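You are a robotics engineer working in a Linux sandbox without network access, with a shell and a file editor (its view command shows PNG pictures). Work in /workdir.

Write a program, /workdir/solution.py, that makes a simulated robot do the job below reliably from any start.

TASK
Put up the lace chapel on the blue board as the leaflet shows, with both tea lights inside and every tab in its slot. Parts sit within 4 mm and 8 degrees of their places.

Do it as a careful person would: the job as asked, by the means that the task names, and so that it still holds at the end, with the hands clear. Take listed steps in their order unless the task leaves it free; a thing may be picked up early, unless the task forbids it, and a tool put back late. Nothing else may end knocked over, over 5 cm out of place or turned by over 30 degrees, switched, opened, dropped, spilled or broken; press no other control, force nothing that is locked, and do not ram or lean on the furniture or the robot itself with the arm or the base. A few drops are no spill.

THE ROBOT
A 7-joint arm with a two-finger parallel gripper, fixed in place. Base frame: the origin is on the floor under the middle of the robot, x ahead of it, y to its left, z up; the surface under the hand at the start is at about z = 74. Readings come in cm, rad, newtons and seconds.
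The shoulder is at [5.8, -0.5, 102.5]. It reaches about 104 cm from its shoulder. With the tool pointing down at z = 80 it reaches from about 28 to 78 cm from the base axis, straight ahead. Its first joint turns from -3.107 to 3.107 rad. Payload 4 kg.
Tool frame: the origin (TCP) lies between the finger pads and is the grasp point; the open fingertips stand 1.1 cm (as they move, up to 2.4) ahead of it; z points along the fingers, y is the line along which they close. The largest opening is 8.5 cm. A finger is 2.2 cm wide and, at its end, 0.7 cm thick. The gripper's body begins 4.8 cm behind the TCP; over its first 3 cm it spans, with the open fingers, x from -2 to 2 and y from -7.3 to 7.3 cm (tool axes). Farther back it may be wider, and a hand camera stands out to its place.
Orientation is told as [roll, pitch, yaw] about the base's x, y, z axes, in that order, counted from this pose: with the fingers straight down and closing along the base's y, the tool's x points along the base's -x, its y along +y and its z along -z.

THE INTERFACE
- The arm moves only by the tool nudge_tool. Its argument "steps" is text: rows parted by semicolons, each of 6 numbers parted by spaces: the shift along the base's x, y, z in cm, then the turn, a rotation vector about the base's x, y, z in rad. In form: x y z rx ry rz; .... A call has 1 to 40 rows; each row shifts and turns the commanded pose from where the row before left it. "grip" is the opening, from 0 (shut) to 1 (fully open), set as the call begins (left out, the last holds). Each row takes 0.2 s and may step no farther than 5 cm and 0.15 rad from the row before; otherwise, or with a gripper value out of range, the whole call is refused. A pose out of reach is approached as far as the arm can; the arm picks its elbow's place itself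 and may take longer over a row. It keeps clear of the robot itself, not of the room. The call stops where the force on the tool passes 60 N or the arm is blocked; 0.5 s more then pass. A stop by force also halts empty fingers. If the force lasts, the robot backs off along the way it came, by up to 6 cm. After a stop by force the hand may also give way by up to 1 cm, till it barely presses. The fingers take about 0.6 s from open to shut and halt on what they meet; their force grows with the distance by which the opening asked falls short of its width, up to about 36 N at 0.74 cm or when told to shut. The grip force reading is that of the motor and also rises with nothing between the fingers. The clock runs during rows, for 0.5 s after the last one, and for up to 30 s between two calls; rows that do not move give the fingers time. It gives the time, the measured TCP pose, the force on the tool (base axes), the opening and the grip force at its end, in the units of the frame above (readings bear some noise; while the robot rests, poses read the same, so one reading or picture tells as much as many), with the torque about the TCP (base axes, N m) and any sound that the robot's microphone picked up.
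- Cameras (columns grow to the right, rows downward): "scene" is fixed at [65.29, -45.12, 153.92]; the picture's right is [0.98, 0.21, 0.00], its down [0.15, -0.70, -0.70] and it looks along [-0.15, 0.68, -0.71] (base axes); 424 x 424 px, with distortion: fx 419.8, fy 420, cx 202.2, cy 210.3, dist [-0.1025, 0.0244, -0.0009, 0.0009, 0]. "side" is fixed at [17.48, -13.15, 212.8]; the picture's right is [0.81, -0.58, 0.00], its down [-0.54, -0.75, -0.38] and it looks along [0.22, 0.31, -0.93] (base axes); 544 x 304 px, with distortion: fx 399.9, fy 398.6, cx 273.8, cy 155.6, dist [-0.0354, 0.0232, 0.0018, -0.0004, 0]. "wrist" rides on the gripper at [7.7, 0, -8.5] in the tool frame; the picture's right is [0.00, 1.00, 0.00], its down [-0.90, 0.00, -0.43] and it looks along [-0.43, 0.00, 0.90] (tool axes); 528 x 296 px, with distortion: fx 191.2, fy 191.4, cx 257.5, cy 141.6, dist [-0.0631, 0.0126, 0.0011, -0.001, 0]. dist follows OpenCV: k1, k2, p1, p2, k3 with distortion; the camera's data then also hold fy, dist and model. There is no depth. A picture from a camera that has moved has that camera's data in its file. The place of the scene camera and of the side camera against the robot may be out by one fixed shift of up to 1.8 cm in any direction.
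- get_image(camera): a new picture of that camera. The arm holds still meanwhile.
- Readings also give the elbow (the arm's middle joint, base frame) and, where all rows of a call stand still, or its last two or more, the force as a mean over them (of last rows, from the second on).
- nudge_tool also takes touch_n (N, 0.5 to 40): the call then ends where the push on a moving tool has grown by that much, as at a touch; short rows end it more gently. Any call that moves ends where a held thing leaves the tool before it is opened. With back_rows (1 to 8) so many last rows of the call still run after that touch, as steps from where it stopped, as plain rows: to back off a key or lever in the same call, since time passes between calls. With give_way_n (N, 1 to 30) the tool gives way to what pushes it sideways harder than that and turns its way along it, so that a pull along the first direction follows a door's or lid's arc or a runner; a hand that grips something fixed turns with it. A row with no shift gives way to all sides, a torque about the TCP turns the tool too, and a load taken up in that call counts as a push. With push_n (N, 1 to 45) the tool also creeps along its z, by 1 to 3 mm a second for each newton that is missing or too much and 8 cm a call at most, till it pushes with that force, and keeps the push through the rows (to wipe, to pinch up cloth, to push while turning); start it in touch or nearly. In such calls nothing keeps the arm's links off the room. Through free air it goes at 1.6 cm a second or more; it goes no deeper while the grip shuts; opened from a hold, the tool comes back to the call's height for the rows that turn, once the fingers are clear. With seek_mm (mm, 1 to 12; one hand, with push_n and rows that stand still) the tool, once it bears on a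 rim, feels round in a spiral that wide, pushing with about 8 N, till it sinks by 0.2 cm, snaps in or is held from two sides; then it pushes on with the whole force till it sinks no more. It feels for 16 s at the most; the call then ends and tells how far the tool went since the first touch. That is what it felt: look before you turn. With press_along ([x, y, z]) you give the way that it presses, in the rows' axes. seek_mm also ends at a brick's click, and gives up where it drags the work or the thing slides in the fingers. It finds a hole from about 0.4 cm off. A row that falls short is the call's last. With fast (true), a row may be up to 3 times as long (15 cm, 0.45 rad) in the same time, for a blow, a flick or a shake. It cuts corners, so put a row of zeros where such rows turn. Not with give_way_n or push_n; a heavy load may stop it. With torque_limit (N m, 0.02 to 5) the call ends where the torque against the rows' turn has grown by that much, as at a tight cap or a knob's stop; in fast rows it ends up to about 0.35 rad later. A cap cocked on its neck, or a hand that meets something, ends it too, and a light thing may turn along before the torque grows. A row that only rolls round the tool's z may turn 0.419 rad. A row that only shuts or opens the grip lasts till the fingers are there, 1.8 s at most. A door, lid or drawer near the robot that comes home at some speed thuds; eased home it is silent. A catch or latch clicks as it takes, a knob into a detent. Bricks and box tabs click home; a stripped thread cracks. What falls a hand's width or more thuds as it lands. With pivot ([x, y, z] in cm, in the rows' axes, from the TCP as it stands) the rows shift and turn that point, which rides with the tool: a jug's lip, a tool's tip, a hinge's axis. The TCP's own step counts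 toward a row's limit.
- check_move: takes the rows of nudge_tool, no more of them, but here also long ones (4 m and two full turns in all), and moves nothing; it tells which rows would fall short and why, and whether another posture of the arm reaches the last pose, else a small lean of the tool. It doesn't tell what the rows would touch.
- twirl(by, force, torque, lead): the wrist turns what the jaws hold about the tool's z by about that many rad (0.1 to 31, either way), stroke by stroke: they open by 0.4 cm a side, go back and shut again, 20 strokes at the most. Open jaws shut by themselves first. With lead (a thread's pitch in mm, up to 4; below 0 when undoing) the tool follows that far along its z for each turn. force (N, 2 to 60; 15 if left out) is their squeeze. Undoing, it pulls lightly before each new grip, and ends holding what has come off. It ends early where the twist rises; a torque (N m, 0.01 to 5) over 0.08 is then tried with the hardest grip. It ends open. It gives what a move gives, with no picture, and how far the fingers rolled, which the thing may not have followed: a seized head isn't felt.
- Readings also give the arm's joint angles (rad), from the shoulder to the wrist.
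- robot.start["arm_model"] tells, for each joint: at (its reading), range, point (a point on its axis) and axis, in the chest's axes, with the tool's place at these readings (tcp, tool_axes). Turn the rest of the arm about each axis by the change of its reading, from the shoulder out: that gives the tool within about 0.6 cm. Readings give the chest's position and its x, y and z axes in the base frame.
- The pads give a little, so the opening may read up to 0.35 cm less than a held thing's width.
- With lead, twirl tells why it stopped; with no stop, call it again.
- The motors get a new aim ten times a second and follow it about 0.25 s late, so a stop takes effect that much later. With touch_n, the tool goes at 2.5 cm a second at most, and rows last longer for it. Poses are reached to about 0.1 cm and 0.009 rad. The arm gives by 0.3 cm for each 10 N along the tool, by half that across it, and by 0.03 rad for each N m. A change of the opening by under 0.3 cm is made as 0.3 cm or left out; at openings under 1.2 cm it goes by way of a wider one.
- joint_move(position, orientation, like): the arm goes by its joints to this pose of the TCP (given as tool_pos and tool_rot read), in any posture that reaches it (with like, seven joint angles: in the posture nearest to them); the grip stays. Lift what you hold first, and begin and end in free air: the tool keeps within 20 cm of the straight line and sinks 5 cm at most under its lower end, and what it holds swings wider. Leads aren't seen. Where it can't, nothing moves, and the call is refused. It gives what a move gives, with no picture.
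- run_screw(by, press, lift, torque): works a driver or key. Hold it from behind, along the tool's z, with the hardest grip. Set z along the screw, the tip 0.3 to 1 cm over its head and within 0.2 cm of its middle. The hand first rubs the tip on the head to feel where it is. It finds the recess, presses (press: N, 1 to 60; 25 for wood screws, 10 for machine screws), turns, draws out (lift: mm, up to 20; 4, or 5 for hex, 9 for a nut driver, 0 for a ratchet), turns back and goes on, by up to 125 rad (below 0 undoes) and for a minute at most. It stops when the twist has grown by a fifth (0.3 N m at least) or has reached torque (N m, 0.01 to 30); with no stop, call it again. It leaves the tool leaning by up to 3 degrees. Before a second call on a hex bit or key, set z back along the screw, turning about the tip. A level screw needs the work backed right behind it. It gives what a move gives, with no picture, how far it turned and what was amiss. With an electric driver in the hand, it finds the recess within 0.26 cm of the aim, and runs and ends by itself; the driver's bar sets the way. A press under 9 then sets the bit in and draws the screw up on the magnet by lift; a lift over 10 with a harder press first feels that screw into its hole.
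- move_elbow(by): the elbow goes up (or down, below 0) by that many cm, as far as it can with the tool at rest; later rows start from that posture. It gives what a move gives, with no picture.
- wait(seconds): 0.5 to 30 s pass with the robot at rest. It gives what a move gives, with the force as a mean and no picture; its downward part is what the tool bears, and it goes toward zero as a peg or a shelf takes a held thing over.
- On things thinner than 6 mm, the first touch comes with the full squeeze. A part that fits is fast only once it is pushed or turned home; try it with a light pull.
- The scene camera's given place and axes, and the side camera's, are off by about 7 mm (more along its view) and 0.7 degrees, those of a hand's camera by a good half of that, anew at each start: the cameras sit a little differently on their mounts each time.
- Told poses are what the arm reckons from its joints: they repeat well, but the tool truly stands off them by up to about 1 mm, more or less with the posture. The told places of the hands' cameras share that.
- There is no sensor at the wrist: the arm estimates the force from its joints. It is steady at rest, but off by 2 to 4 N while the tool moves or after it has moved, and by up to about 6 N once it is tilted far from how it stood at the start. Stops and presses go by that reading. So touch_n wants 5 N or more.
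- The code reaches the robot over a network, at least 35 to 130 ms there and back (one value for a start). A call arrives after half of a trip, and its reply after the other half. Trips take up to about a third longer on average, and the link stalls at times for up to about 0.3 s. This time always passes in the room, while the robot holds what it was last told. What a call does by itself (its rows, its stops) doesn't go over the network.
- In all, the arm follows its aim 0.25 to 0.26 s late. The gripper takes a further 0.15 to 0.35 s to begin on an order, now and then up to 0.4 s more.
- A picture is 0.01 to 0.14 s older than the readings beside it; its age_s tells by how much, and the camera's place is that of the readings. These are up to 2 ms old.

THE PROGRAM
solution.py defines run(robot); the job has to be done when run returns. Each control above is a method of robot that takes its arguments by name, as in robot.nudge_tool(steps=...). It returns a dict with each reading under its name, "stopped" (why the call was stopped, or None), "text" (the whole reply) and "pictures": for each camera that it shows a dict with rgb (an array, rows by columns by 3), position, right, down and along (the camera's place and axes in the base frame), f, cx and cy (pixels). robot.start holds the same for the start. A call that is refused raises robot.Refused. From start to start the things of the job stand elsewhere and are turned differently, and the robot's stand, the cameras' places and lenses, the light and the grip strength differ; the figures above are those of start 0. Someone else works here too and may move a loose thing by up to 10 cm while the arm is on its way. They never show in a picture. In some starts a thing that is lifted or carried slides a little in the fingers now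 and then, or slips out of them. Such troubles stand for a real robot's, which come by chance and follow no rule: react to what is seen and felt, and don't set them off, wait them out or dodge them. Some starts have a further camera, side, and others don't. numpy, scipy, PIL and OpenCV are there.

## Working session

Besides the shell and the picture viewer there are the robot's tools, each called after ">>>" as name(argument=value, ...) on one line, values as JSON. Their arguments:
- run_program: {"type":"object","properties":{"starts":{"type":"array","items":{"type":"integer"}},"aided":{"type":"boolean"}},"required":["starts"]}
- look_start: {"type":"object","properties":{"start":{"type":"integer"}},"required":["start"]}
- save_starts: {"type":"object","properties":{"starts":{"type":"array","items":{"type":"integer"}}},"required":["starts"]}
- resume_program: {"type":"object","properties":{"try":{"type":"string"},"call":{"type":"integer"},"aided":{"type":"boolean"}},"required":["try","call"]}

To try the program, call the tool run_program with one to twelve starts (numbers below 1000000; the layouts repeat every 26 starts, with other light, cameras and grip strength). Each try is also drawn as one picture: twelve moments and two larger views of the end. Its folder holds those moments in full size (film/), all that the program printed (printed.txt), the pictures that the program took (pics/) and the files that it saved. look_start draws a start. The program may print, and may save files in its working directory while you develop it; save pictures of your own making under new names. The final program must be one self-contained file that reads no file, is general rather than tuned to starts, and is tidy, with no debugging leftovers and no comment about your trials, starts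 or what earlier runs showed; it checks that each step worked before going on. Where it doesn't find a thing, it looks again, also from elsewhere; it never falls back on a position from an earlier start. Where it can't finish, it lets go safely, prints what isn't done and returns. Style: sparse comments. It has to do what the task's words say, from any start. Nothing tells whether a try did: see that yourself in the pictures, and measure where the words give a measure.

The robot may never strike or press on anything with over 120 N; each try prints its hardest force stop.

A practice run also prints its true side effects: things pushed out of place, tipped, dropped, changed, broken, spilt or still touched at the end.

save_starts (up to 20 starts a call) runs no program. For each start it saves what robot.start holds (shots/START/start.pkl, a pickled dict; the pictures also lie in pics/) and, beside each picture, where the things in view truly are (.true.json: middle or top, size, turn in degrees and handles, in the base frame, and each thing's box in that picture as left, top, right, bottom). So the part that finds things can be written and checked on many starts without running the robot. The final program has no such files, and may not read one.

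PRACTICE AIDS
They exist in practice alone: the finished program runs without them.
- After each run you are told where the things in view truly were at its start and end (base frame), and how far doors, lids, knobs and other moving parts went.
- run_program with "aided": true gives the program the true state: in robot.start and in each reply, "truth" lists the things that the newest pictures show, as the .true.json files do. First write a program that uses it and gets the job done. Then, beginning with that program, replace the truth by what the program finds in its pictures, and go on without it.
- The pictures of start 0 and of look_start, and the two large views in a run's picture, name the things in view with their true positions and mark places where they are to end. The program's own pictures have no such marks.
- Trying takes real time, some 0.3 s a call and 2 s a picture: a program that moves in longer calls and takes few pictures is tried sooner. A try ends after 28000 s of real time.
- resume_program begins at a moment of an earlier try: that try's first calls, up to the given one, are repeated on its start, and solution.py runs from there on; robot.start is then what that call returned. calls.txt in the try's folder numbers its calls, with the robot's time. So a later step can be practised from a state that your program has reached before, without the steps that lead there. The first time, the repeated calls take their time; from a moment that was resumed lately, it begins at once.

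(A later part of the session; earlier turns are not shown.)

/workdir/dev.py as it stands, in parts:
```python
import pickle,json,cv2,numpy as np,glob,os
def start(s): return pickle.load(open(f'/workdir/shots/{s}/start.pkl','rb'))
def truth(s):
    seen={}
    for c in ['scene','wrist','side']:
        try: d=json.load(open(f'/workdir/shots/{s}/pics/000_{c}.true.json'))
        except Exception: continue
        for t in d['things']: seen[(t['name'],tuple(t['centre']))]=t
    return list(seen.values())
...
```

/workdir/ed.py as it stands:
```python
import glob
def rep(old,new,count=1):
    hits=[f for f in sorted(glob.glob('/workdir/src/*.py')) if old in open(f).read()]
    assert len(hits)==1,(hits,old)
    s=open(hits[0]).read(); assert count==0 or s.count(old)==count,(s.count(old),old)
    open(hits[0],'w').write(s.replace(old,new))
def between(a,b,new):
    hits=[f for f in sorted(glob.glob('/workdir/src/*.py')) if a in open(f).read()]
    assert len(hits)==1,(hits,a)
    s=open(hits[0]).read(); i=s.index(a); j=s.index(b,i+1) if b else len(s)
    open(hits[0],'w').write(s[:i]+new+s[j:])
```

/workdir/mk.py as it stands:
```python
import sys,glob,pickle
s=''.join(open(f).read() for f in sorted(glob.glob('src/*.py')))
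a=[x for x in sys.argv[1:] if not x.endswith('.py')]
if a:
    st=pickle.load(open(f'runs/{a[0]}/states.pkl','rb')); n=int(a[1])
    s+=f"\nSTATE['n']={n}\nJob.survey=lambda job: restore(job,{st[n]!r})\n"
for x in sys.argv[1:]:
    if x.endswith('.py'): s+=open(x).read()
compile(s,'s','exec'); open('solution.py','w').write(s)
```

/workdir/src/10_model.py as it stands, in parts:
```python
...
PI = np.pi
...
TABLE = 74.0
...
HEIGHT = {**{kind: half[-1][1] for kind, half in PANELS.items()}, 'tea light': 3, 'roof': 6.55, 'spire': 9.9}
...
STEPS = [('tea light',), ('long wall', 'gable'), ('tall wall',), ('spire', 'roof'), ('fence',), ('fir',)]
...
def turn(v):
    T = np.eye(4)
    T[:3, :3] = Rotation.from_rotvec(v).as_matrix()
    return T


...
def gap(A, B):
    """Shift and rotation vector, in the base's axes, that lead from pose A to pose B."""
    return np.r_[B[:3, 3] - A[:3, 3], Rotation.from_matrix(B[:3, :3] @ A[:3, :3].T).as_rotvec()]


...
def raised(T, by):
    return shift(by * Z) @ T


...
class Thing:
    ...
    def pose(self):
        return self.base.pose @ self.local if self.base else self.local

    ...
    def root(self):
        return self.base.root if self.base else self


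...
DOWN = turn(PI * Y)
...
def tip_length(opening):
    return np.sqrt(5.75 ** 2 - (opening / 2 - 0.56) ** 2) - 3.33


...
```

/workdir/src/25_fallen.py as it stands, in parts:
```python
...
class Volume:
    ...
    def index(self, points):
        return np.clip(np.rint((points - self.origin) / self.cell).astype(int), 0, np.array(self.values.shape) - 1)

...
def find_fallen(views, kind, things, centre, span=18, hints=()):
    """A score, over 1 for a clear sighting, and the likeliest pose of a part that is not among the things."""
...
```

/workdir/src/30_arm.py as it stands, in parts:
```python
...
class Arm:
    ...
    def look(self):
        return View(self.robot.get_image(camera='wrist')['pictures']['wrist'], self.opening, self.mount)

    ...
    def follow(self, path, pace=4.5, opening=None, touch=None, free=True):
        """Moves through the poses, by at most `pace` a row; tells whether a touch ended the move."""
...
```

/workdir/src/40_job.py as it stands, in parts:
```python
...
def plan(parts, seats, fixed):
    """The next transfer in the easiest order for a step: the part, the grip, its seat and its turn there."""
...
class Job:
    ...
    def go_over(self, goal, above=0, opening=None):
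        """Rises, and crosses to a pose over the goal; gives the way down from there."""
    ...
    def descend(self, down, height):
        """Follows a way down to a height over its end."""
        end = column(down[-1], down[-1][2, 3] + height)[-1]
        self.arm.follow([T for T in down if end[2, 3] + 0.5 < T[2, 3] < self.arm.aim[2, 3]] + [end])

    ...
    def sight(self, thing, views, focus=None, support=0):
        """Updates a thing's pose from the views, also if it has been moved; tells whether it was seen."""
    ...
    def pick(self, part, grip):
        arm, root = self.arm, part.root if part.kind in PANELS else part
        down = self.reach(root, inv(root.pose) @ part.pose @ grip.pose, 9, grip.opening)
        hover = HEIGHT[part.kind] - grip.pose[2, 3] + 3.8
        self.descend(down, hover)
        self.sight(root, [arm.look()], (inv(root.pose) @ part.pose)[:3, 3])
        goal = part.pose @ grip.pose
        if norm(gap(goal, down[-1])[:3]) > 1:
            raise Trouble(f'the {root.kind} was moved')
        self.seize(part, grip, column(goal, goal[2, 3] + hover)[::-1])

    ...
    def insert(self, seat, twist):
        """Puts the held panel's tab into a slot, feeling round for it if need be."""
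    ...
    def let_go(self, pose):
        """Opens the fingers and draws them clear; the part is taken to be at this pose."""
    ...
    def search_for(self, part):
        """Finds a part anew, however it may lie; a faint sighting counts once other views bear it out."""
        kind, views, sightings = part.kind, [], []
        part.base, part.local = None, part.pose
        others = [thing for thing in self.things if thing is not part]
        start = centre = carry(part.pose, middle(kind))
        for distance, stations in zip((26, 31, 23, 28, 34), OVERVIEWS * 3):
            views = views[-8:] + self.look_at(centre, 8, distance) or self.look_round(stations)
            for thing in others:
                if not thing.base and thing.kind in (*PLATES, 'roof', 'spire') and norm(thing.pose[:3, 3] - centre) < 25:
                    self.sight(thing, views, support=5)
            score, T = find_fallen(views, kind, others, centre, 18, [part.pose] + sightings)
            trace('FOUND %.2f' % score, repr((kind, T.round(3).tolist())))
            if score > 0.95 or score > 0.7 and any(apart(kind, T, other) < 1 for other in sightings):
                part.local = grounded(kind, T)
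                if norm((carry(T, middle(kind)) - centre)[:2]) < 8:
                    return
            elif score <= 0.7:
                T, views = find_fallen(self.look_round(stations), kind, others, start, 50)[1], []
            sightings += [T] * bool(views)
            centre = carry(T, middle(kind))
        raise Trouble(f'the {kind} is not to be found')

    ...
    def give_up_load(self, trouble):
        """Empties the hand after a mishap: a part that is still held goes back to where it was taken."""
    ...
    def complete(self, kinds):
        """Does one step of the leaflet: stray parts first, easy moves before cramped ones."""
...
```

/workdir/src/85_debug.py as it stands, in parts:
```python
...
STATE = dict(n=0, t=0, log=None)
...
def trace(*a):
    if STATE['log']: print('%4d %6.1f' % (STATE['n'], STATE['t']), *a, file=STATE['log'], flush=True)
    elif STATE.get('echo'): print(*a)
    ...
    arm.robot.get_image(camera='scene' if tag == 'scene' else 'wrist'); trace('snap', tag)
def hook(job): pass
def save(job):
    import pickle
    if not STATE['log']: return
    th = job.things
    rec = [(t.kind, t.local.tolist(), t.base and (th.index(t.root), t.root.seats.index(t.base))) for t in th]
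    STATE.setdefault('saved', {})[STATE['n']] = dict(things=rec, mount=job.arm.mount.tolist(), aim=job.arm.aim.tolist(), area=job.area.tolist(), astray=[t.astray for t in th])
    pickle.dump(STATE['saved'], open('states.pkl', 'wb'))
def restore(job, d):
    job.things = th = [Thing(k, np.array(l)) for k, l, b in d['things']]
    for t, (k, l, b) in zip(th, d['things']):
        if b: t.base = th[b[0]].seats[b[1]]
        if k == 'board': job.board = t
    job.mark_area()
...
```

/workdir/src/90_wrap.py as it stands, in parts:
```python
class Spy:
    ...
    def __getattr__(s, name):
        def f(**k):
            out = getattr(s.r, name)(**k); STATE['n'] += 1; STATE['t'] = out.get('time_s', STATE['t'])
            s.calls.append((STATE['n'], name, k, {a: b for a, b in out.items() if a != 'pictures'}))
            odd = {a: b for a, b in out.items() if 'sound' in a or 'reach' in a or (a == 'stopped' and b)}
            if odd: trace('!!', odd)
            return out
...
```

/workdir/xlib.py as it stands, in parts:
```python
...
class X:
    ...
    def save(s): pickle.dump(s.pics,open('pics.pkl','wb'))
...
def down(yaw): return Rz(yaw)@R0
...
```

```bash
cd /workdir; rm -f runs/00*/calls.pkl runs/01[0-7]*/calls.pkl; du -sh runs; cat > /tmp/p2.py <<'EOF'
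import sys; sys.path.insert(0,'/workdir')
from ed import *
rep("""        self.sight(root, [arm.look()], (inv(root.pose) @ part.pose)[:3, 3])
        goal = part.pose @ grip.pose
        if norm(gap(goal, down[-1])[:3]) > 1:
""","""        seen = self.sight(root, [arm.look()], (inv(root.pose) @ part.pose)[:3, 3])
        goal = part.pose @ grip.pose
        if norm(gap(goal, down[-1])[:3]) > 1 or root is part and not seen:
""")
rep("""            score, T = find_fallen(views, kind, others, centre, 18, [part.pose] + sightings)
""","""            keep(self, part, views, centre, [part.pose] + sightings)
            score, T = find_fallen(views, kind, others, centre, 18, [part.pose] + sightings)
""")
rep("def hook(job): pass\n","""def hook(job): pass
def keep(job, part, views, centre, hints):
    import pickle, os
    if not STATE['log']: return
    save(job)
    STATE['saved'][STATE['n']]['case'] = dict(part=job.things.index(part), centre=centre, hints=hints, views=[v.lens['n'] for v in views])
    STATE.setdefault('cases', {})[STATE['n']] = STATE['saved'][STATE['n']]
    pickle.dump(STATE['cases'], open('cases.pkl', 'wb'))
    for v in views:
        name = 'view%d.pkl' % v.lens['n']
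        if not os.path.exists(name) and len(STATE['cases']) < 25:
            pickle.dump({**v.lens, 'rgb': cv2.imencode('.webp', np.asarray(v.lens['rgb'], np.uint8), [cv2.IMWRITE_WEBP_QUALITY, 101])[1]}, open(name, 'wb'))
""")
rep("""            s.calls.append(""","""            STATE['opening'] = out.get('grip_width', STATE.get('opening'))
            for p in (out.get('pictures') or {}).values(): p['n'], p['opening'] = STATE['n'], STATE['opening']
            s.calls.append(""")
EOF
python3 /tmp/p2.py
python3 - <<'EOF'
import cv2,numpy as np
im=cv2.imread('/workdir/shots/0/pics/000_wrist.png'); b=cv2.imencode('.webp',im,[cv2.IMWRITE_WEBP_QUALITY,101])[1]; print(len(b),(cv2.imdecode(b,1)==im).all())
import sys; sys.path.insert(0,'/workdir')
from dev import truth
B=[[t['centre'][:2] for t in truth(i) if 'board' in t['name']][0] for i in range(26)]
open('/workdir/x/layout.py','w').write(f"""
def layout(job): return int(norm(np.array({B})-job.board.pose[:2,3],axis=1).argmin())
""")
EOF
cat > x/slip.py <<'EOF'

_H=dict(done=set(),rng=None,rows=None,count=3,kinds=None)
def hook(job):
    part=job.held
    if _H['rng'] is None:
        _H['rng']=rng=np.random.default_rng(int(abs(job.board.pose[0,3])*1e6)); _H['job']=job
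        pool=[t for t in job.things+[part] if t.kind in (_H['kinds'] or set(HEIGHT)-{'tea light'})]
        _H['targets']=[pool[i] for i in rng.permutation(len(pool))[:_H['count']]]
    if part in _H['targets']:
        _H['targets'].remove(part)
        _H['rows']=int(_H['rng'].choice([1,3,4,5,6,7,8,10,11,12,14,16,18,21,24,31,40,55]))
_get=Spy.__getattr__
def _nudge(s,**k):
    f=_get(s,'nudge_tool'); job=_H.get('job')
    if _H['rows'] is None: return f(**k)
    rows=k['steps'].split(';')
    if not job.held or 'touch_n' in k: _H['rows']=min(_H['rows'],len(rows)//2)
    if len(rows)<=_H['rows']:
        _H['rows']-=len(rows); return f(**k)
    n,_H['rows']=_H['rows'],None
    if not job.held: return f(**k)
    if n: f(**{**k,'steps':';'.join(rows[:n])})
    out=f(steps=';'.join(rows[n:n+3]),grip=min(1,(job.grip.width+1.2)/8.5))
    out=f(steps='0 0 0 0 0 0;0 0 0 0 0 0',grip=0)
    trace('FORCED',job.held.kind,out['tool_pos'],out['grip_width'])
    if out['grip_width']<0.1: out['stopped']='the held thing left the tool'
    else: out['stopped']='left the tool in part'
    return out
Spy.nudge_tool=_nudge
def _build(job):
    for kinds in STEPS:
        try: job.complete(kinds)
        except Trouble as t:
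            trace('GAVE UP',t); print('GAVE UP',t)
            job.things=[p for p in job.things if not p.astray]
Job.build=_build
EOF
cat > x/tea.py <<'EOF'

def _treat(job):
    arm=job.arm; case=(layout(job)-8)%26
    part=min([t for t in job.things if t.kind=='tea light'],key=lambda t:abs(norm(t.pose[:2,3])-55))
    seats=[s for s in job.board.seats if s.kind=='tea light']
    _,grip,_,_=plan([part],seats[:1],[t for t in job.things if t is not part])
    what=['drop4','drop6','drop8','drop10','drop13','side','regrip','press30','flame6','flame20','gripflame','none'][case%12]
    print('TREAT',what); trace('TREAT',what)
    if what=='none': return
    if 'flame' in what:
        T=part.pose@turn(np.arctan2(grip.pose[1,1],grip.pose[0,1])*Z-PI/2*Z)@DOWN
        if what=='gripflame':
            T=raised(T,2.1+tip_length(0.5)); job.descend(job.go_over(T,5,3),0); arm.grip(0); print('flame width',arm.opening); arm.grip(3)
        else:
            T=raised(T,3.5+tip_length(0)); job.descend(job.go_over(T,5,0),0); arm.follow([raised(T,-2.2)],pace=.2,touch=int(what[5:])); print('touch at',arm.pose[2,3]-tip_length(0)-TABLE,arm.force)
        arm.follow([raised(arm.aim,6)]); part.astray=True; return
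    job.pick(part,grip); goal=part.pose@grip.pose
    if what[:4]=='drop':
        arm.follow([raised(goal,int(what[4:]))]); arm.load_width=0; arm.grip(5.2); job.let_go(part.pose)
    elif what=='press30':
        arm.follow([raised(goal,-1.5)],pace=.3,touch=30); print(arm.force); job.let_go(part.pose)
    elif what=='regrip':
        arm.follow([raised(goal,0.05)]); arm.load_width=0
        for i in range(25):
            arm.grip(5.2); arm.follow([raised(goal,0.05*i)]); arm.grip(0)
        job.let_go(part.pose)
    else:
        arm.follow([raised(goal,4)@turn(0.9*X)]); arm.load_width=0; arm.grip(5.2); arm.follow([raised(arm.aim,3)]); job.let_go(part.pose)
def _build2(job):
    _H['rng0']=_H['rng']
    try: _treat(job)
    except Trouble as t:
        print('treat',t)
        if job.held: job.give_up_load(t)
    _build(job)
Job.build=_build2
EOF
python3 mk.py x/layout.py x/slip.py x/tea.py && python3 -c "
import sys; sys.path.insert(0,'/workdir'); import solution; print('ok')"
```

```text
261M	runs
173730 True
ok
```

>>> run_program(starts=[112,113,114,115,116,117,118,119,120,121,122,123], aided=true)

```text
start 112: the program ran to its end; ended at 1589 s after 892 calls; force stops 0; side effects: none; picture: runs/023_start112/film.png
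truly, at the start (base frame, cm): blue slotted board middle [39.2, -24.0, 75.1], turned -105.0 degrees; lace fence middle [31.0, 0.3, 76.8], turned -87.0 degrees; lace fence middle [34.8, 0.5, 76.8], turned -87.0 degrees; lace fence middle [38.6, 0.7, 76.8], turned -87.0 degrees; lace fence middle [42.4, 0.9, 76.8], turned -87.0 degrees; tall lace wall middle [46.3, 1.1, 81.1], turned -87.0 degrees; tall lace wall middle [50.1, 1.3, 81.1], turned -87.0 degrees; tall lace wall middle [53.9, 1.5, 81.1], turned -87.0 degrees; tall lace wall middle [57.7, 1.7, 81.1], turned -87.0 degrees; lace fir middle [34.4, -50.4, 79.2], turned -87.0 degrees; lace fir middle [38.2, -50.2, 79.2], turned -87.0 degrees; lace fir middle [42.0, -50.0, 79.2], turned -87.0 degrees; long lace wall middle [45.8, -49.9, 77.9], turned -87.0 degrees; long lace wall middle [49.6, -49.7, 77.9], turned -87.0 degrees; lace gable middle [53.4, -49.5, 79.9], turned -87.0 degrees; lace gable middle [57.2, -49.3, 79.9], turned -87.0 degrees
truly, at the end (base frame, cm): blue slotted board middle [39.2, -24.0, 75.1], turned -105.0 degrees; lace fence middle [34.7, -17.0, 76.8], turned 75.0 degrees; lace fence middle [36.4, -10.8, 76.8], turned 75.0 degrees; lace fence middle [31.8, -27.7, 76.8], turned -105.0 degrees; lace fence middle [30.0, -33.9, 76.8], turned -105.0 degrees; tall lace wall middle [42.9, -20.8, 81.1], turned -15.0 degrees; tall lace wall middle [41.1, -17.4, 81.1], turned -105.0 degrees; tall lace wall middle [44.4, -15.5, 81.1], turned -15.0 degrees; tall lace wall middle [46.2, -18.8, 81.1], turned -105.0 degrees; lace fir middle [41.0, -38.4, 79.2], turned -105.0 degrees; lace fir middle [47.0, -12.3, 79.2], turned 75.0 degrees; lace fir middle [35.2, -36.8, 79.2], turned -105.0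 degrees; long lace wall middle [37.4, -27.6, 77.9], turned -105.0 degrees; long lace wall middle [44.3, -29.5, 77.9], turned -105.0 degrees; lace gable middle [39.5, -33.8, 79.9], turned -15.0 degrees; lace gable middle [42.4, -23.2, 79.9], turned -15.0 degrees
TREAT drop4

start 113: the program crashed; ended at 190 s after 102 calls; force stops 0; side effects: none; picture: runs/023_start113/film.png
truly, at the start (base frame, cm): blue slotted board middle [43.4, -23.8, 75.1], turned 176.0 degrees; lace fence middle [38.0, -6.7, 76.8], turned -83.0 degrees; lace fence middle [41.8, -6.2, 76.8], turned -83.0 degrees; lace fence middle [45.6, -5.8, 76.8], turned -83.0 degrees; lace fence middle [49.3, -5.3, 76.8], turned -83.0 degrees; tall lace wall middle [53.2, -4.9, 81.1], turned -83.0 degrees; tall lace wall middle [57.0, -4.4, 81.1], turned -83.0 degrees; tall lace wall middle [60.8, -4.0, 81.1], turned -83.0 degrees; tall lace wall middle [64.6, -3.5, 81.1], turned -83.0 degrees; lace fir middle [33.8, -51.5, 79.2], turned -102.0 degrees; lace fir middle [37.5, -52.2, 79.2], turned -102.0 degrees; lace fir middle [41.2, -53.0, 79.2], turned -102.0 degrees; long lace wall middle [45.0, -53.8, 77.9], turned -102.0 degrees; long lace wall middle [48.7, -54.6, 77.9], turned -102.0 degrees; lace gable middle [52.4, -55.3, 79.9], turned -102.0 degrees; lace gable middle [56.1, -56.1, 79.9], turned -102.0 degrees
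truly, at the end (base frame, cm): blue slotted board middle [43.4, -23.8, 75.1], turned 176.0 degrees; lace fence middle [38.0, -6.7, 76.8], turned -83.0 degrees; lace fence middle [41.8, -6.2, 76.8], turned -83.0 degrees; lace fence middle [45.6, -5.8, 76.8], turned -83.0 degrees; lace fence middle [49.3, -5.3, 76.8], turned -83.0 degrees; tall lace wall middle [53.2, -4.9, 81.1], turned -83.0 degrees; tall lace wall middle [57.0, -4.4, 81.1], turned -83.0 degrees; tall lace wall middle [60.8, -4.0, 81.1], turned -83.0 degrees; tall lace wall middle [64.6, -3.5, 81.1], turned -83.0 degrees; lace fir middle [33.8, -51.5, 79.2], turned -102.0 degrees; lace fir middle [37.5, -52.2, 79.2], turned -102.0 degrees; lace fir middle [41.2, -53.0, 79.2], turned -102.0 degrees; long lace wall middle [45.0, -53.8, 77.9], turned -102.0 degrees; long lace wall middle [48.7, -54.6, 77.9], turned -102.0 degrees; lace gable middle [52.4, -55.3, 79.9], turned -102.0 degrees; lace gable middle [56.1, -56.1, 79.9], turned -102.0 degrees
TREAT drop6
Traceback (most recent call last):
  File "solution.py", line 1743, in run
    try: _run(spy)
         ~~~~^^^^^
  File "solution.py", line 1686, in run
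    job.build()
    ~~~~~~~~~^^
  File "solution.py", line 1817, in _build2
    _build(job)
    ~~~~~~^^^^^
  File "solution.py", line 1778, in _build
    try: job.complete(kinds)
         ~~~~~~~~~~~~^^^^^^^
  File "solution.py", line 1660, in complete
    if not any(any(self.rescue(part, shunned, limit) for part in strays)
           ~~~^^^^^^^^^^^^^^^^^^^^^^^^^^^^^^^^^^^^^^^^^^^^^^^^^^^^^^^^^^
  File "solution.py", line 1660, in <genexpr>
    if not any(any(self.rescue(part, shunned, limit) for part in strays)
               ~~~^^^^^^^^^^^^^^^^^^^^^^^^^^^^^^^^^^^^^^^^^^^^^^^^^^^^^^
  File "solution.py", line 1660, in <genexpr>
    if not any(any(self.rescue(part, shunned, limit) for part in strays)
                   ~~~~~~~~~~~^^^^^^^^^^^^^^^^^^^^^^
  File "solution.py", line 1623, in rescue
    self.put(place, twist)
    ~~~~~~~~^^^^^^^^^^^^^^
  File "solution.py", line 1536, in put
    if not self.sight(part, views):
           ~~~~~~~~~~^^^^^^^^^^^^^
  File "solution.py", line 1383, in sight
    fit = refine(views, kind, old, slots, focus, (0.35, 0.25), 0.3)
  File "solution.py", line 608, in refine
    marks = [m for view in views for m in find_marks(view, kind, pose(x), reach, slots)]
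                                          ~~~~~~~~~~^^^^^^^^^^^^^^^^^^^^^^^^^^^^^^^^^^^
  File "solution.py", line 576, in find_marks
    return [rim_marks(view, T, kind, reach)]
            ~~~~~~~~~^^^^^^^^^^^^^^^^^^^^^^
  File "solution.py", line 692, in rim_marks
    *colours, found = [np.nan_to_num(profiles(view, view.layers[layer], spots, along, across, offsets, 0.25))
                                                    ~~~~~~~~~~~^^^^^^^
KeyError: 'found'

start 114: the program ran to its end; ended at 1558 s after 904 calls; force stops 0; side effects: none; picture: runs/023_start114/film.png
truly, at the start (base frame, cm): blue slotted board middle [46.4, -27.4, 75.1], turned -156.0 degrees; lace fence middle [30.1, -7.2, 76.8], turned -88.0 degrees; lace fence middle [33.9, -7.1, 76.8], turned -88.0 degrees; lace fence middle [37.7, -6.9, 76.8], turned -88.0 degrees; lace fence middle [41.5, -6.8, 76.8], turned -88.0 degrees; tall lace wall middle [45.5, -6.6, 81.1], turned -88.0 degrees; tall lace wall middle [49.3, -6.4, 81.1], turned -88.0 degrees; tall lace wall middle [53.1, -6.3, 81.1], turned -88.0 degrees; tall lace wall middle [56.9, -6.1, 81.1], turned -88.0 degrees; lace fir middle [39.1, -58.4, 79.2], turned -86.0 degrees; lace fir middle [42.9, -58.2, 79.2], turned -86.0 degrees; lace fir middle [46.7, -57.9, 79.2], turned -86.0 degrees; long lace wall middle [50.5, -57.6, 77.9], turned -86.0 degrees; long lace wall middle [54.3, -57.4, 77.9], turned -86.0 degrees; lace gable middle [58.1, -57.1, 79.9], turned -86.0 degrees; lace gable middle [61.9, -56.8, 79.9], turned -86.0 degrees
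truly, at the end (base frame, cm): blue slotted board middle [46.4, -27.4, 75.1], turned -156.0 degrees; lace fence middle [49.1, -19.4, 76.8], turned -156.0 degrees; lace fence middle [54.9, -16.9, 76.8], turned 24.0 degrees; lace fence middle [38.7, -23.9, 76.8], turned 24.0 degrees; lace fence middle [33.0, -26.4, 77.5], turned 24.0 degrees; tall lace wall middle [52.6, -24.7, 81.1], turned 24.0 degrees; tall lace wall middle [51.2, -28.3, 81.1], turned -66.0 degrees; tall lace wall middle [54.8, -29.7, 81.1], turned 23.0 degrees; tall lace wall middle [56.1, -26.1, 81.1], turned -66.0 degrees; lace fir middle [33.8, -32.3, 79.2], turned 24.0 degrees; lace fir middle [36.3, -37.8, 79.2], turned 24.0 degrees; lace fir middle [60.5, -26.1, 79.2], turned -156.0 degrees; long lace wall middle [42.5, -28.2, 77.9], turned -156.0 degrees; long lace wall middle [45.3, -34.8, 77.9], turned 24.0 degrees; lace gable middle [49.0, -29.3, 79.9], turned -66.0 degrees; lace gable middle [38.9, -33.7, 79.9], turned 113.0 degrees
TREAT drop8
GAVE UP the hand cannot get the fence to its place

start 115: the program ran to its end; ended at 7394 s after 3606 calls; force stops 0; side effects: none; picture: runs/023_start115/film.png
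truly, at the start (base frame, cm): blue slotted board middle [63.2, 21.0, 75.1], turned 52.0 degrees; lace fence middle [37.4, 27.6, 76.8], turned -53.0 degrees; lace fence middle [40.4, 29.9, 76.8], turned -53.0 degrees; lace fence middle [43.5, 32.1, 76.8], turned -53.0 degrees; lace fence middle [46.5, 34.4, 76.8], turned -53.0 degrees; tall lace wall middle [49.7, 36.8, 81.1], turned -53.0 degrees; tall lace wall middle [52.7, 39.0, 81.1], turned -53.0 degrees; tall lace wall middle [55.8, 41.3, 81.1], turned -53.0 degrees; tall lace wall middle [58.8, 43.6, 81.1], turned -53.0 degrees; lace fir middle [66.1, -3.1, 79.2], turned -47.0 degrees; lace fir middle [68.9, -0.5, 79.2], turned -47.0 degrees; lace fir middle [71.7, 2.1, 79.2], turned -47.0 degrees; long lace wall middle [74.5, 4.7, 77.9], turned -47.0 degrees; long lace wall middle [77.3, 7.3, 77.9], turned -47.0 degrees; lace gable middle [80.1, 9.8, 79.9], turned -47.0 degrees; lace gable middle [82.8, 12.4, 79.9], turned -47.0 degrees
truly, at the end (base frame, cm): blue slotted board middle [63.2, 20.9, 75.1], turned 52.0 degrees; lace fence middle [60.8, 7.6, 76.8], turned 52.0 degrees; lace fence middle [71.5, 21.6, 76.8], turned 52.0 degrees; lace fence middle [75.4, 26.6, 76.8], turned 52.0 degrees; lace fence middle [64.7, 12.7, 76.8], turned 52.0 degrees; tall lace wall middle [37.3, 44.9, 75.8], turned -118.0 degrees; tall lace wall middle [59.0, 15.5, 81.1], turned -128.0 degrees; tall lace wall middle [54.6, 19.0, 81.1], turned -128.0 degrees; tall lace wall middle [55.9, 5.9, 75.8], turned 144.0 degrees; lace fir middle [51.5, 13.1, 79.2], turned 52.0 degrees; lace fir middle [71.8, 31.2, 79.2], turned 52.0 degrees; lace fir middle [67.0, 34.9, 79.2], turned 52.0 degrees; long lace wall middle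 [74.6, 6.6, 77.9], turned -40.0 degrees; long lace wall middle [77.1, 9.5, 77.9], turned -40.0 degrees; lace gable middle [54.6, 33.0, 74.1], turned 28.0 degrees; lace gable middle [59.9, 21.3, 79.9], turned 142.0 degrees
TREAT drop10
GAVE UP the tea light is not to be found
GAVE UP a pose was out of reach
GAVE UP the part left the tool
GAVE UP the hand cannot get the roof to its place

start 116: the program ran to its end; ended at 5016 s after 2672 calls; force stops 0; side effects: none; picture: runs/023_start116/film.png
truly, at the start (base frame, cm): blue slotted board middle [57.8, 20.2, 75.1], turned -47.0 degrees; lace fence middle [32.1, 27.1, 76.8], turned -47.0 degrees; lace fence middle [34.9, 29.7, 76.8], turned -47.0 degrees; lace fence middle [37.7, 32.3, 76.8], turned -47.0 degrees; lace fence middle [40.4, 34.9, 76.8], turned -47.0 degrees; tall lace wall middle [43.3, 37.6, 81.1], turned -47.0 degrees; tall lace wall middle [46.1, 40.2, 81.1], turned -47.0 degrees; tall lace wall middle [48.9, 42.8, 81.1], turned -47.0 degrees; tall lace wall middle [51.6, 45.4, 81.1], turned -47.0 degrees; lace fir middle [64.1, -11.3, 79.2], turned -50.0 degrees; lace fir middle [67.0, -8.9, 79.2], turned -50.0 degrees; lace fir middle [69.9, -6.5, 79.2], turned -50.0 degrees; long lace wall middle [72.8, -4.0, 77.9], turned -50.0 degrees; long lace wall middle [75.7, -1.6, 77.9], turned -50.0 degrees; lace gable middle [78.7, 0.8, 79.9], turned -50.0 degrees; lace gable middle [81.6, 3.3, 79.9], turned -50.0 degrees
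truly, at the end (base frame, cm): blue slotted board middle [61.8, 16.1, 75.1], turned -47.0 degrees; lace fence middle [53.4, 15.9, 76.8], turned 133.0 degrees; lace fence middle [65.5, 3.1, 76.8], turned -47.0 degrees; lace fence middle [37.5, 32.1, 76.8], turned -47.0 degrees; lace fence middle [40.2, 34.7, 76.8], turned -47.0 degrees; tall lace wall middle [61.1, 20.9, 81.1], turned -136.0 degrees; tall lace wall middle [51.7, 24.2, 79.9], turned 47.0 degrees; tall lace wall middle [57.2, 25.0, 81.1], turned -136.0 degrees; tall lace wall middle [58.7, 33.6, 75.3], turned -134.0 degrees; lace fir middle [43.9, 41.6, 75.9], turned 58.0 degrees; lace fir middle [66.9, -9.0, 79.2], turned -50.0 degrees; lace fir middle [69.8, -6.6, 79.2], turned -50.0 degrees; long lace wall middle [69.1, 17.7, 77.9], turned -47.0 degrees; long lace wall middle [63.9, 12.8, 77.9], turned 133.0 degrees; lace gable middle [70.2, 11.4, 79.9], turned 43.0 degrees; lace gable middle [62.7, 19.2, 79.9], turned 43.0 degrees
TREAT drop13
GAVE UP the fence is not to be found
GAVE UP a pose was out of reach

start 117: the program ran to its end; ended at 1052 s after 721 calls; force stops 0; side effects: none; picture: runs/023_start117/film.png
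truly, at the start (base frame, cm): blue slotted board middle [46.3, -10.4, 75.1], turned -172.0 degrees; lace fence middle [35.5, 9.2, 76.8], turned -91.0 degrees; lace fence middle [39.3, 9.1, 76.8], turned -91.0 degrees; lace fence middle [43.1, 9.0, 76.8], turned -91.0 degrees; lace fence middle [46.9, 9.0, 76.8], turned -91.0 degrees; tall lace wall middle [50.8, 8.9, 81.1], turned -91.0 degrees; tall lace wall middle [54.6, 8.8, 81.1], turned -91.0 degrees; tall lace wall middle [58.4, 8.7, 81.1], turned -91.0 degrees; tall lace wall middle [62.2, 8.6, 81.1], turned -91.0 degrees; lace fir middle [35.2, -29.8, 79.2], turned -92.0 degrees; lace fir middle [39.0, -30.0, 79.2], turned -92.0 degrees; lace fir middle [42.8, -30.1, 79.2], turned -92.0 degrees; long lace wall middle [46.6, -30.2, 77.9], turned -92.0 degrees; long lace wall middle [50.4, -30.4, 77.9], turned -92.0 degrees; lace gable middle [54.1, -30.5, 79.9], turned -92.0 degrees; lace gable middle [57.9, -30.6, 79.9], turned -92.0 degrees
truly, at the end (base frame, cm): blue slotted board middle [46.2, -10.3, 75.1], turned -172.0 degrees; lace fence middle [57.2, -2.4, 76.8], turned -172.0 degrees; lace fence middle [33.5, -5.9, 76.8], turned -171.0 degrees; lace fence middle [39.8, -5.0, 76.8], turned -172.0 degrees; lace fence middle [50.8, -3.3, 76.8], turned -172.0 degrees; tall lace wall middle [50.7, -12.4, 81.1], turned 98.0 degrees; tall lace wall middle [53.0, -9.4, 81.1], turned -172.0 degrees; tall lace wall middle [56.0, -11.7, 81.1], turned 98.0 degrees; tall lace wall middle [53.7, -14.7, 81.1], turned -172.0 degrees; lace fir middle [33.8, -17.7, 79.2], turned 8.0 degrees; lace fir middle [32.9, -11.7, 79.2], turned 8.0 degrees; lace fir middle [60.2, -12.8, 79.2], turned 8.0 degrees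; long lace wall middle [43.3, -17.2, 77.9], turned 8.0 degrees; long lace wall middle [42.3, -10.1, 77.9], turned 8.0 degrees; lace gable middle [37.3, -14.4, 79.9], turned -82.0 degrees; lace gable middle [48.2, -12.8, 79.9], turned -82.0 degrees
TREAT side

start 118: the program ran to its end; ended at 1633 s after 1003 calls; force stops 0; side effects: none; picture: runs/023_start118/film.png
truly, at the start (base frame, cm): blue slotted board middle [47.7, -35.3, 75.1], turned 5.0 degrees; lace fence middle [32.9, -6.8, 76.8], turned -116.0 degrees; lace fence middle [36.3, -8.5, 76.8], turned -116.0 degrees; lace fence middle [39.7, -10.1, 76.8], turned -116.0 degrees; lace fence middle [43.2, -11.7, 76.8], turned -116.0 degrees; tall lace wall middle [46.7, -13.4, 81.1], turned -116.0 degrees; tall lace wall middle [50.1, -15.1, 81.1], turned -116.0 degrees; tall lace wall middle [53.6, -16.7, 81.1], turned -116.0 degrees; tall lace wall middle [57.0, -18.4, 81.1], turned -116.0 degrees; lace fir middle [37.5, -53.8, 79.2], turned -96.0 degrees; lace fir middle [41.3, -54.2, 79.2], turned -96.0 degrees; lace fir middle [45.0, -54.6, 79.2], turned -96.0 degrees; long lace wall middle [48.8, -55.0, 77.9], turned -96.0 degrees; long lace wall middle [52.6, -55.4, 77.9], turned -96.0 degrees; lace gable middle [56.4, -55.8, 79.9], turned -96.0 degrees; lace gable middle [60.2, -56.2, 79.9], turned -96.0 degrees
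truly, at the end (base frame, cm): blue slotted board middle [47.7, -35.3, 75.1], turned 5.0 degrees; lace fence middle [42.6, -42.0, 76.8], turned 5.0 degrees; lace fence middle [53.7, -40.9, 76.8], turned -175.0 degrees; lace fence middle [39.8, -10.1, 76.8], turned -116.0 degrees; lace fence middle [43.2, -11.8, 76.8], turned -116.0 degrees; tall lace wall middle [43.3, -32.8, 81.1], turned 95.0 degrees; tall lace wall middle [40.8, -35.7, 81.1], turned -175.0 degrees; tall lace wall middle [37.9, -33.4, 81.1], turned 95.0 degrees; tall lace wall middle [40.4, -30.4, 81.1], turned -175.0 degrees; lace fir middle [33.9, -32.0, 79.2], turned -175.0 degrees; lace fir middle [61.0, -34.6, 79.2], turned 5.0 degrees; lace fir middle [60.5, -28.6, 79.2], turned 5.0 degrees; long lace wall middle [50.9, -28.6, 77.9], turned 5.0 degrees; long lace wall middle [51.6, -35.7, 77.9], turned 5.0 degrees; lace gable middle [56.7, -31.7, 79.9], turned 95.0 degrees; lace gable middle [45.8, -32.7, 79.9], turned 95.0 degrees
TREAT regrip
GAVE UP stopped in row 1: the held thing left the tool

start 119: the program ran to its end; ended at 4618 s after 2285 calls; force stops 0; side effects: none; picture: runs/023_start119/film.png
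truly, at the start (base frame, cm): blue slotted board middle [48.5, -22.6, 75.1], turned -14.0 degrees; lace fence middle [34.4, 1.0, 76.8], turned -94.0 degrees; lace fence middle [38.2, 0.7, 76.8], turned -94.0 degrees; lace fence middle [42.0, 0.4, 76.8], turned -94.0 degrees; lace fence middle [45.8, 0.1, 76.8], turned -94.0 degrees; tall lace wall middle [49.7, -0.2, 81.1], turned -94.0 degrees; tall lace wall middle [53.5, -0.4, 81.1], turned -94.0 degrees; tall lace wall middle [57.3, -0.7, 81.1], turned -94.0 degrees; tall lace wall middle [61.1, -1.0, 81.1], turned -94.0 degrees; lace fir middle [33.3, -42.4, 79.2], turned -94.0 degrees; lace fir middle [37.1, -42.7, 79.2], turned -94.0 degrees; lace fir middle [40.9, -42.9, 79.2], turned -94.0 degrees; long lace wall middle [44.6, -43.2, 77.9], turned -94.0 degrees; long lace wall middle [48.4, -43.4, 77.9], turned -94.0 degrees; lace gable middle [52.2, -43.7, 79.9], turned -94.0 degrees; lace gable middle [56.0, -43.9, 79.9], turned -94.0 degrees
truly, at the end (base frame, cm): blue slotted board middle [48.5, -22.7, 75.1], turned -14.0 degrees; lace fence middle [41.6, -27.4, 76.8], turned -14.0 degrees; lace fence middle [52.5, -30.1, 76.8], turned 166.0 degrees; lace fence middle [58.7, -31.6, 76.8], turned 166.0 degrees; lace fence middle [35.3, -25.8, 76.8], turned 166.0 degrees; tall lace wall middle [45.2, -19.0, 81.1], turned 76.0 degrees; tall lace wall middle [39.9, -17.7, 81.1], turned 76.0 degrees; tall lace wall middle [41.9, -20.9, 81.1], turned -14.0 degrees; tall lace wall middle [43.3, -15.7, 81.1], turned 166.0 degrees; lace fir middle [62.9, -20.6, 79.2], turned -14.0 degrees; lace fir middle [61.4, -26.4, 79.2], turned -14.0 degrees; lace fir middle [36.6, -15.1, 79.2], turned 166.0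 degrees; long lace wall middle [52.1, -24.4, 77.9], turned -14.0 degrees; long lace wall middle [53.8, -17.4, 77.9], turned -14.0 degrees; lace gable middle [58.3, -22.2, 79.9], turned -104.0 degrees; lace gable middle [47.6, -19.6, 79.9], turned -104.0 degrees
TREAT press30
treat the tea light was moved
GAVE UP the fence is not to be found

start 120: the program ran to its end; ended at 2288 s after 1234 calls; force stops 0; side effects: none; picture: runs/023_start120/film.png
truly, at the start (base frame, cm): blue slotted board middle [46.3, -14.9, 75.1], turned 161.0 degrees; lace fence middle [31.9, 4.0, 76.8], turned -90.0 degrees; lace fence middle [35.7, 4.0, 76.8], turned -90.0 degrees; lace fence middle [39.5, 4.0, 76.8], turned -90.0 degrees; lace fence middle [43.3, 4.0, 76.8], turned -90.0 degrees; tall lace wall middle [47.2, 4.0, 81.1], turned -90.0 degrees; tall lace wall middle [51.0, 4.0, 81.1], turned -90.0 degrees; tall lace wall middle [54.8, 4.0, 81.1], turned -90.0 degrees; tall lace wall middle [58.6, 4.0, 81.1], turned -90.0 degrees; lace fir middle [40.3, -45.1, 79.2], turned -110.0 degrees; lace fir middle [43.9, -46.4, 79.2], turned -110.0 degrees; lace fir middle [47.5, -47.7, 79.2], turned -110.0 degrees; long lace wall middle [51.0, -49.0, 77.9], turned -110.0 degrees; long lace wall middle [54.6, -50.4, 77.9], turned -110.0 degrees; lace gable middle [58.2, -51.7, 79.9], turned -110.0 degrees; lace gable middle [61.7, -53.0, 79.9], turned -110.0 degrees
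truly, at the end (base frame, cm): blue slotted board middle [46.0, -15.7, 75.1], turned 164.0 degrees; lace fence middle [53.2, -11.2, 76.8], turned 164.0 degrees; lace fence middle [36.2, -6.5, 76.8], turned -16.0 degrees; lace fence middle [59.3, -12.9, 76.8], turned 164.0 degrees; lace fence middle [37.6, -2.8, 75.1], turned 164.0 degrees; tall lace wall middle [49.3, -19.4, 81.1], turned 74.0 degrees; tall lace wall middle [52.6, -17.6, 81.1], turned -16.0 degrees; tall lace wall middle [54.5, -20.9, 81.1], turned 74.0 degrees; tall lace wall middle [51.1, -22.8, 81.1], turned 165.0 degrees; lace fir middle [57.7, -23.6, 79.2], turned -16.0 degrees; lace fir middle [33.2, -11.6, 79.2], turned -16.0 degrees; lace fir middle [31.6, -17.3, 79.2], turned -16.0 degrees; long lace wall middle [40.6, -20.8, 77.9], turned -16.0 degrees; long lace wall middle [42.5, -13.9, 77.9], turned -16.0 degrees; lace gable middle [46.8, -18.8, 79.9], turned 74.0 degrees; lace gable middle [36.3, -15.8, 79.9], turned 74.0 degrees
TREAT flame6
touch at 3.407334537123461 [1.  1.5 1.2]
GAVE UP the hand cannot get the fence to its place

start 121: the program ran to its end; ended at 1590 s after 848 calls; force stops 0; side effects: none; picture: runs/023_start121/film.png
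truly, at the start (base frame, cm): blue slotted board middle [52.6, 32.6, 75.1], turned -45.0 degrees; lace fence middle [25.2, 36.6, 76.8], turned -42.0 degrees; lace fence middle [27.7, 39.4, 76.8], turned -42.0 degrees; lace fence middle [30.3, 42.3, 76.8], turned -42.0 degrees; lace fence middle [32.8, 45.1, 76.8], turned -42.0 degrees; tall lace wall middle [35.4, 48.0, 81.1], turned -42.0 degrees; tall lace wall middle [37.9, 50.9, 81.1], turned -42.0 degrees; tall lace wall middle [40.4, 53.7, 81.1], turned -42.0 degrees; tall lace wall middle [43.0, 56.6, 81.1], turned -42.0 degrees; lace fir middle [65.9, 1.7, 79.2], turned -37.0 degrees; lace fir middle [68.2, 4.7, 79.2], turned -37.0 degrees; lace fir middle [70.5, 7.8, 79.2], turned -37.0 degrees; long lace wall middle [72.8, 10.8, 77.9], turned -37.0 degrees; long lace wall middle [75.1, 13.8, 77.9], turned -37.0 degrees; lace gable middle [77.3, 16.9, 79.9], turned -37.0 degrees; lace gable middle [79.6, 19.9, 79.9], turned -37.0 degrees
truly, at the end (base frame, cm): blue slotted board middle [52.6, 32.6, 75.1], turned -45.0 degrees; lace fence middle [39.7, 36.7, 76.8], turned -45.0 degrees; lace fence middle [52.1, 24.3, 76.8], turned 135.0 degrees; lace fence middle [56.6, 19.7, 76.8], turned 135.0 degrees; lace fence middle [45.5, 33.8, 75.9], turned -138.0 degrees; tall lace wall middle [51.7, 37.5, 81.1], turned -135.0 degrees; tall lace wall middle [47.8, 37.5, 81.1], turned 135.0 degrees; tall lace wall middle [47.8, 41.3, 81.1], turned -135.0 degrees; tall lace wall middle [51.6, 41.3, 81.1], turned 135.0 degrees; lace fir middle [46.3, 45.2, 79.2], turned 135.0 degrees; lace fir middle [61.6, 22.8, 79.2], turned -45.0 degrees; lace fir middle [65.9, 27.0, 79.2], turned -45.0 degrees; long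 lace wall middle [54.7, 29.3, 77.9], turned -45.0 degrees; long lace wall middle [59.9, 34.3, 77.9], turned -45.0 degrees; lace gable middle [61.2, 27.9, 79.9], turned 45.0 degrees; lace roof middle [57.4, 31.8, 83.8], turned -45.0 degrees
TREAT flame20
touch at 3.367334537123469 [ 0.8 -0.7  2.7]
GAVE UP the hand cannot get the fence to its place

start 122: the program ran to its end; ended at 1922 s after 1054 calls; force stops 0; side effects: none; picture: runs/023_start122/film.png
truly, at the start (base frame, cm): blue slotted board middle [52.7, 30.1, 75.1], turned -40.0 degrees; lace fence middle [28.8, 39.0, 76.8], turned -44.0 degrees; lace fence middle [31.4, 41.7, 76.8], turned -44.0 degrees; lace fence middle [34.1, 44.4, 76.8], turned -44.0 degrees; lace fence middle [36.7, 47.1, 76.8], turned -44.0 degrees; tall lace wall middle [39.5, 49.9, 81.1], turned -44.0 degrees; tall lace wall middle [42.1, 52.7, 81.1], turned -44.0 degrees; tall lace wall middle [44.8, 55.4, 81.1], turned -44.0 degrees; tall lace wall middle [47.4, 58.1, 81.1], turned -44.0 degrees; lace fir middle [70.1, 3.8, 79.2], turned -37.0 degrees; lace fir middle [72.4, 6.8, 79.2], turned -37.0 degrees; lace fir middle [74.6, 9.9, 79.2], turned -37.0 degrees; long lace wall middle [76.9, 12.9, 77.9], turned -37.0 degrees; long lace wall middle [79.2, 16.0, 77.9], turned -37.0 degrees; lace gable middle [81.5, 19.0, 79.9], turned -37.0 degrees; lace gable middle [83.8, 22.1, 79.9], turned -37.0 degrees
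truly, at the end (base frame, cm): blue slotted board middle [52.7, 30.2, 75.1], turned -40.0 degrees; lace fence middle [44.4, 29.0, 76.8], turned 140.0 degrees; lace fence middle [39.5, 33.1, 76.8], turned -40.0 degrees; lace fence middle [52.9, 21.9, 77.4], turned -40.0 degrees; lace fence middle [57.9, 17.8, 76.8], turned 140.0 degrees; tall lace wall middle [47.2, 38.3, 81.1], turned 50.0 degrees; tall lace wall middle [51.3, 35.0, 81.1], turned -130.0 degrees; tall lace wall middle [51.0, 38.8, 81.1], turned 140.0 degrees; tall lace wall middle [47.6, 34.6, 81.1], turned -40.0 degrees; lace fir middle [45.2, 42.2, 79.2], turned 140.0 degrees; lace fir middle [66.5, 25.8, 79.2], turned -40.0 degrees; lace fir middle [62.7, 21.2, 79.2], turned -40.0 degrees; long lace wall middle [55.1, 27.1, 77.9], turned -40.0 degrees; long lace wall middle [59.8, 32.6, 77.9], turned -40.0 degrees; lace gable middle [53.3, 33.4, 79.9], turned 50.0 degrees; lace gable middle [61.7, 26.4, 79.9], turned 50.0 degrees
TREAT gripflame
flame width 0.91
GAVE UP the hand cannot get the fence to its place

start 123: the program ran to its end; ended at 1761 s after 1001 calls; force stops 0; side effects: none; picture: runs/023_start123/film.png
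truly, at the start (base frame, cm): blue slotted board middle [59.0, 30.8, 75.1], turned -23.0 degrees; lace fence middle [27.3, 32.5, 76.8], turned -44.0 degrees; lace fence middle [29.9, 35.2, 76.8], turned -44.0 degrees; lace fence middle [32.5, 38.0, 76.8], turned -44.0 degrees; lace fence middle [35.2, 40.7, 76.8], turned -44.0 degrees; tall lace wall middle [37.9, 43.6, 81.1], turned -44.0 degrees; tall lace wall middle [40.5, 46.3, 81.1], turned -44.0 degrees; tall lace wall middle [43.2, 49.0, 81.1], turned -44.0 degrees; tall lace wall middle [45.8, 51.8, 81.1], turned -44.0 degrees; lace fir middle [64.7, -1.0, 79.2], turned -49.0 degrees; lace fir middle [67.6, 1.5, 79.2], turned -49.0 degrees; lace fir middle [70.5, 4.0, 79.2], turned -49.0 degrees; long lace wall middle [73.4, 6.5, 77.9], turned -49.0 degrees; long lace wall middle [76.3, 9.0, 77.9], turned -49.0 degrees; lace gable middle [79.1, 11.4, 79.9], turned -49.0 degrees; lace gable middle [82.0, 13.9, 79.9], turned -49.0 degrees
truly, at the end (base frame, cm): blue slotted board middle [61.1, 32.2, 75.1], turned -24.0 degrees; lace fence middle [69.5, 21.6, 76.8], turned -24.0 degrees; lace fence middle [53.4, 28.8, 76.8], turned 156.0 degrees; lace fence middle [63.6, 24.2, 76.8], turned 156.0 degrees; lace fence middle [47.6, 31.5, 76.8], turned 156.0 degrees; tall lace wall middle [58.6, 36.3, 81.1], turned -114.0 degrees; tall lace wall middle [54.9, 35.0, 81.1], turned 156.0 degrees; tall lace wall middle [53.5, 38.7, 81.1], turned -115.0 degrees; tall lace wall middle [58.3, 39.6, 81.6], turned 156.0 degrees; lace fir middle [50.7, 41.8, 79.2], turned 156.0 degrees; lace fir middle [73.1, 26.2, 79.2], turned -24.0 degrees; lace fir middle [75.6, 31.7, 79.2], turned -24.0 degrees; long lace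 wall middle [67.4, 36.5, 77.9], turned -24.0 degrees; long lace wall middle [64.3, 29.8, 77.9], turned -24.0 degrees; lace gable middle [60.7, 35.5, 79.9], turned 66.0 degrees; lace gable middle [70.8, 30.9, 79.9], turned 66.0 degrees
TREAT none
```

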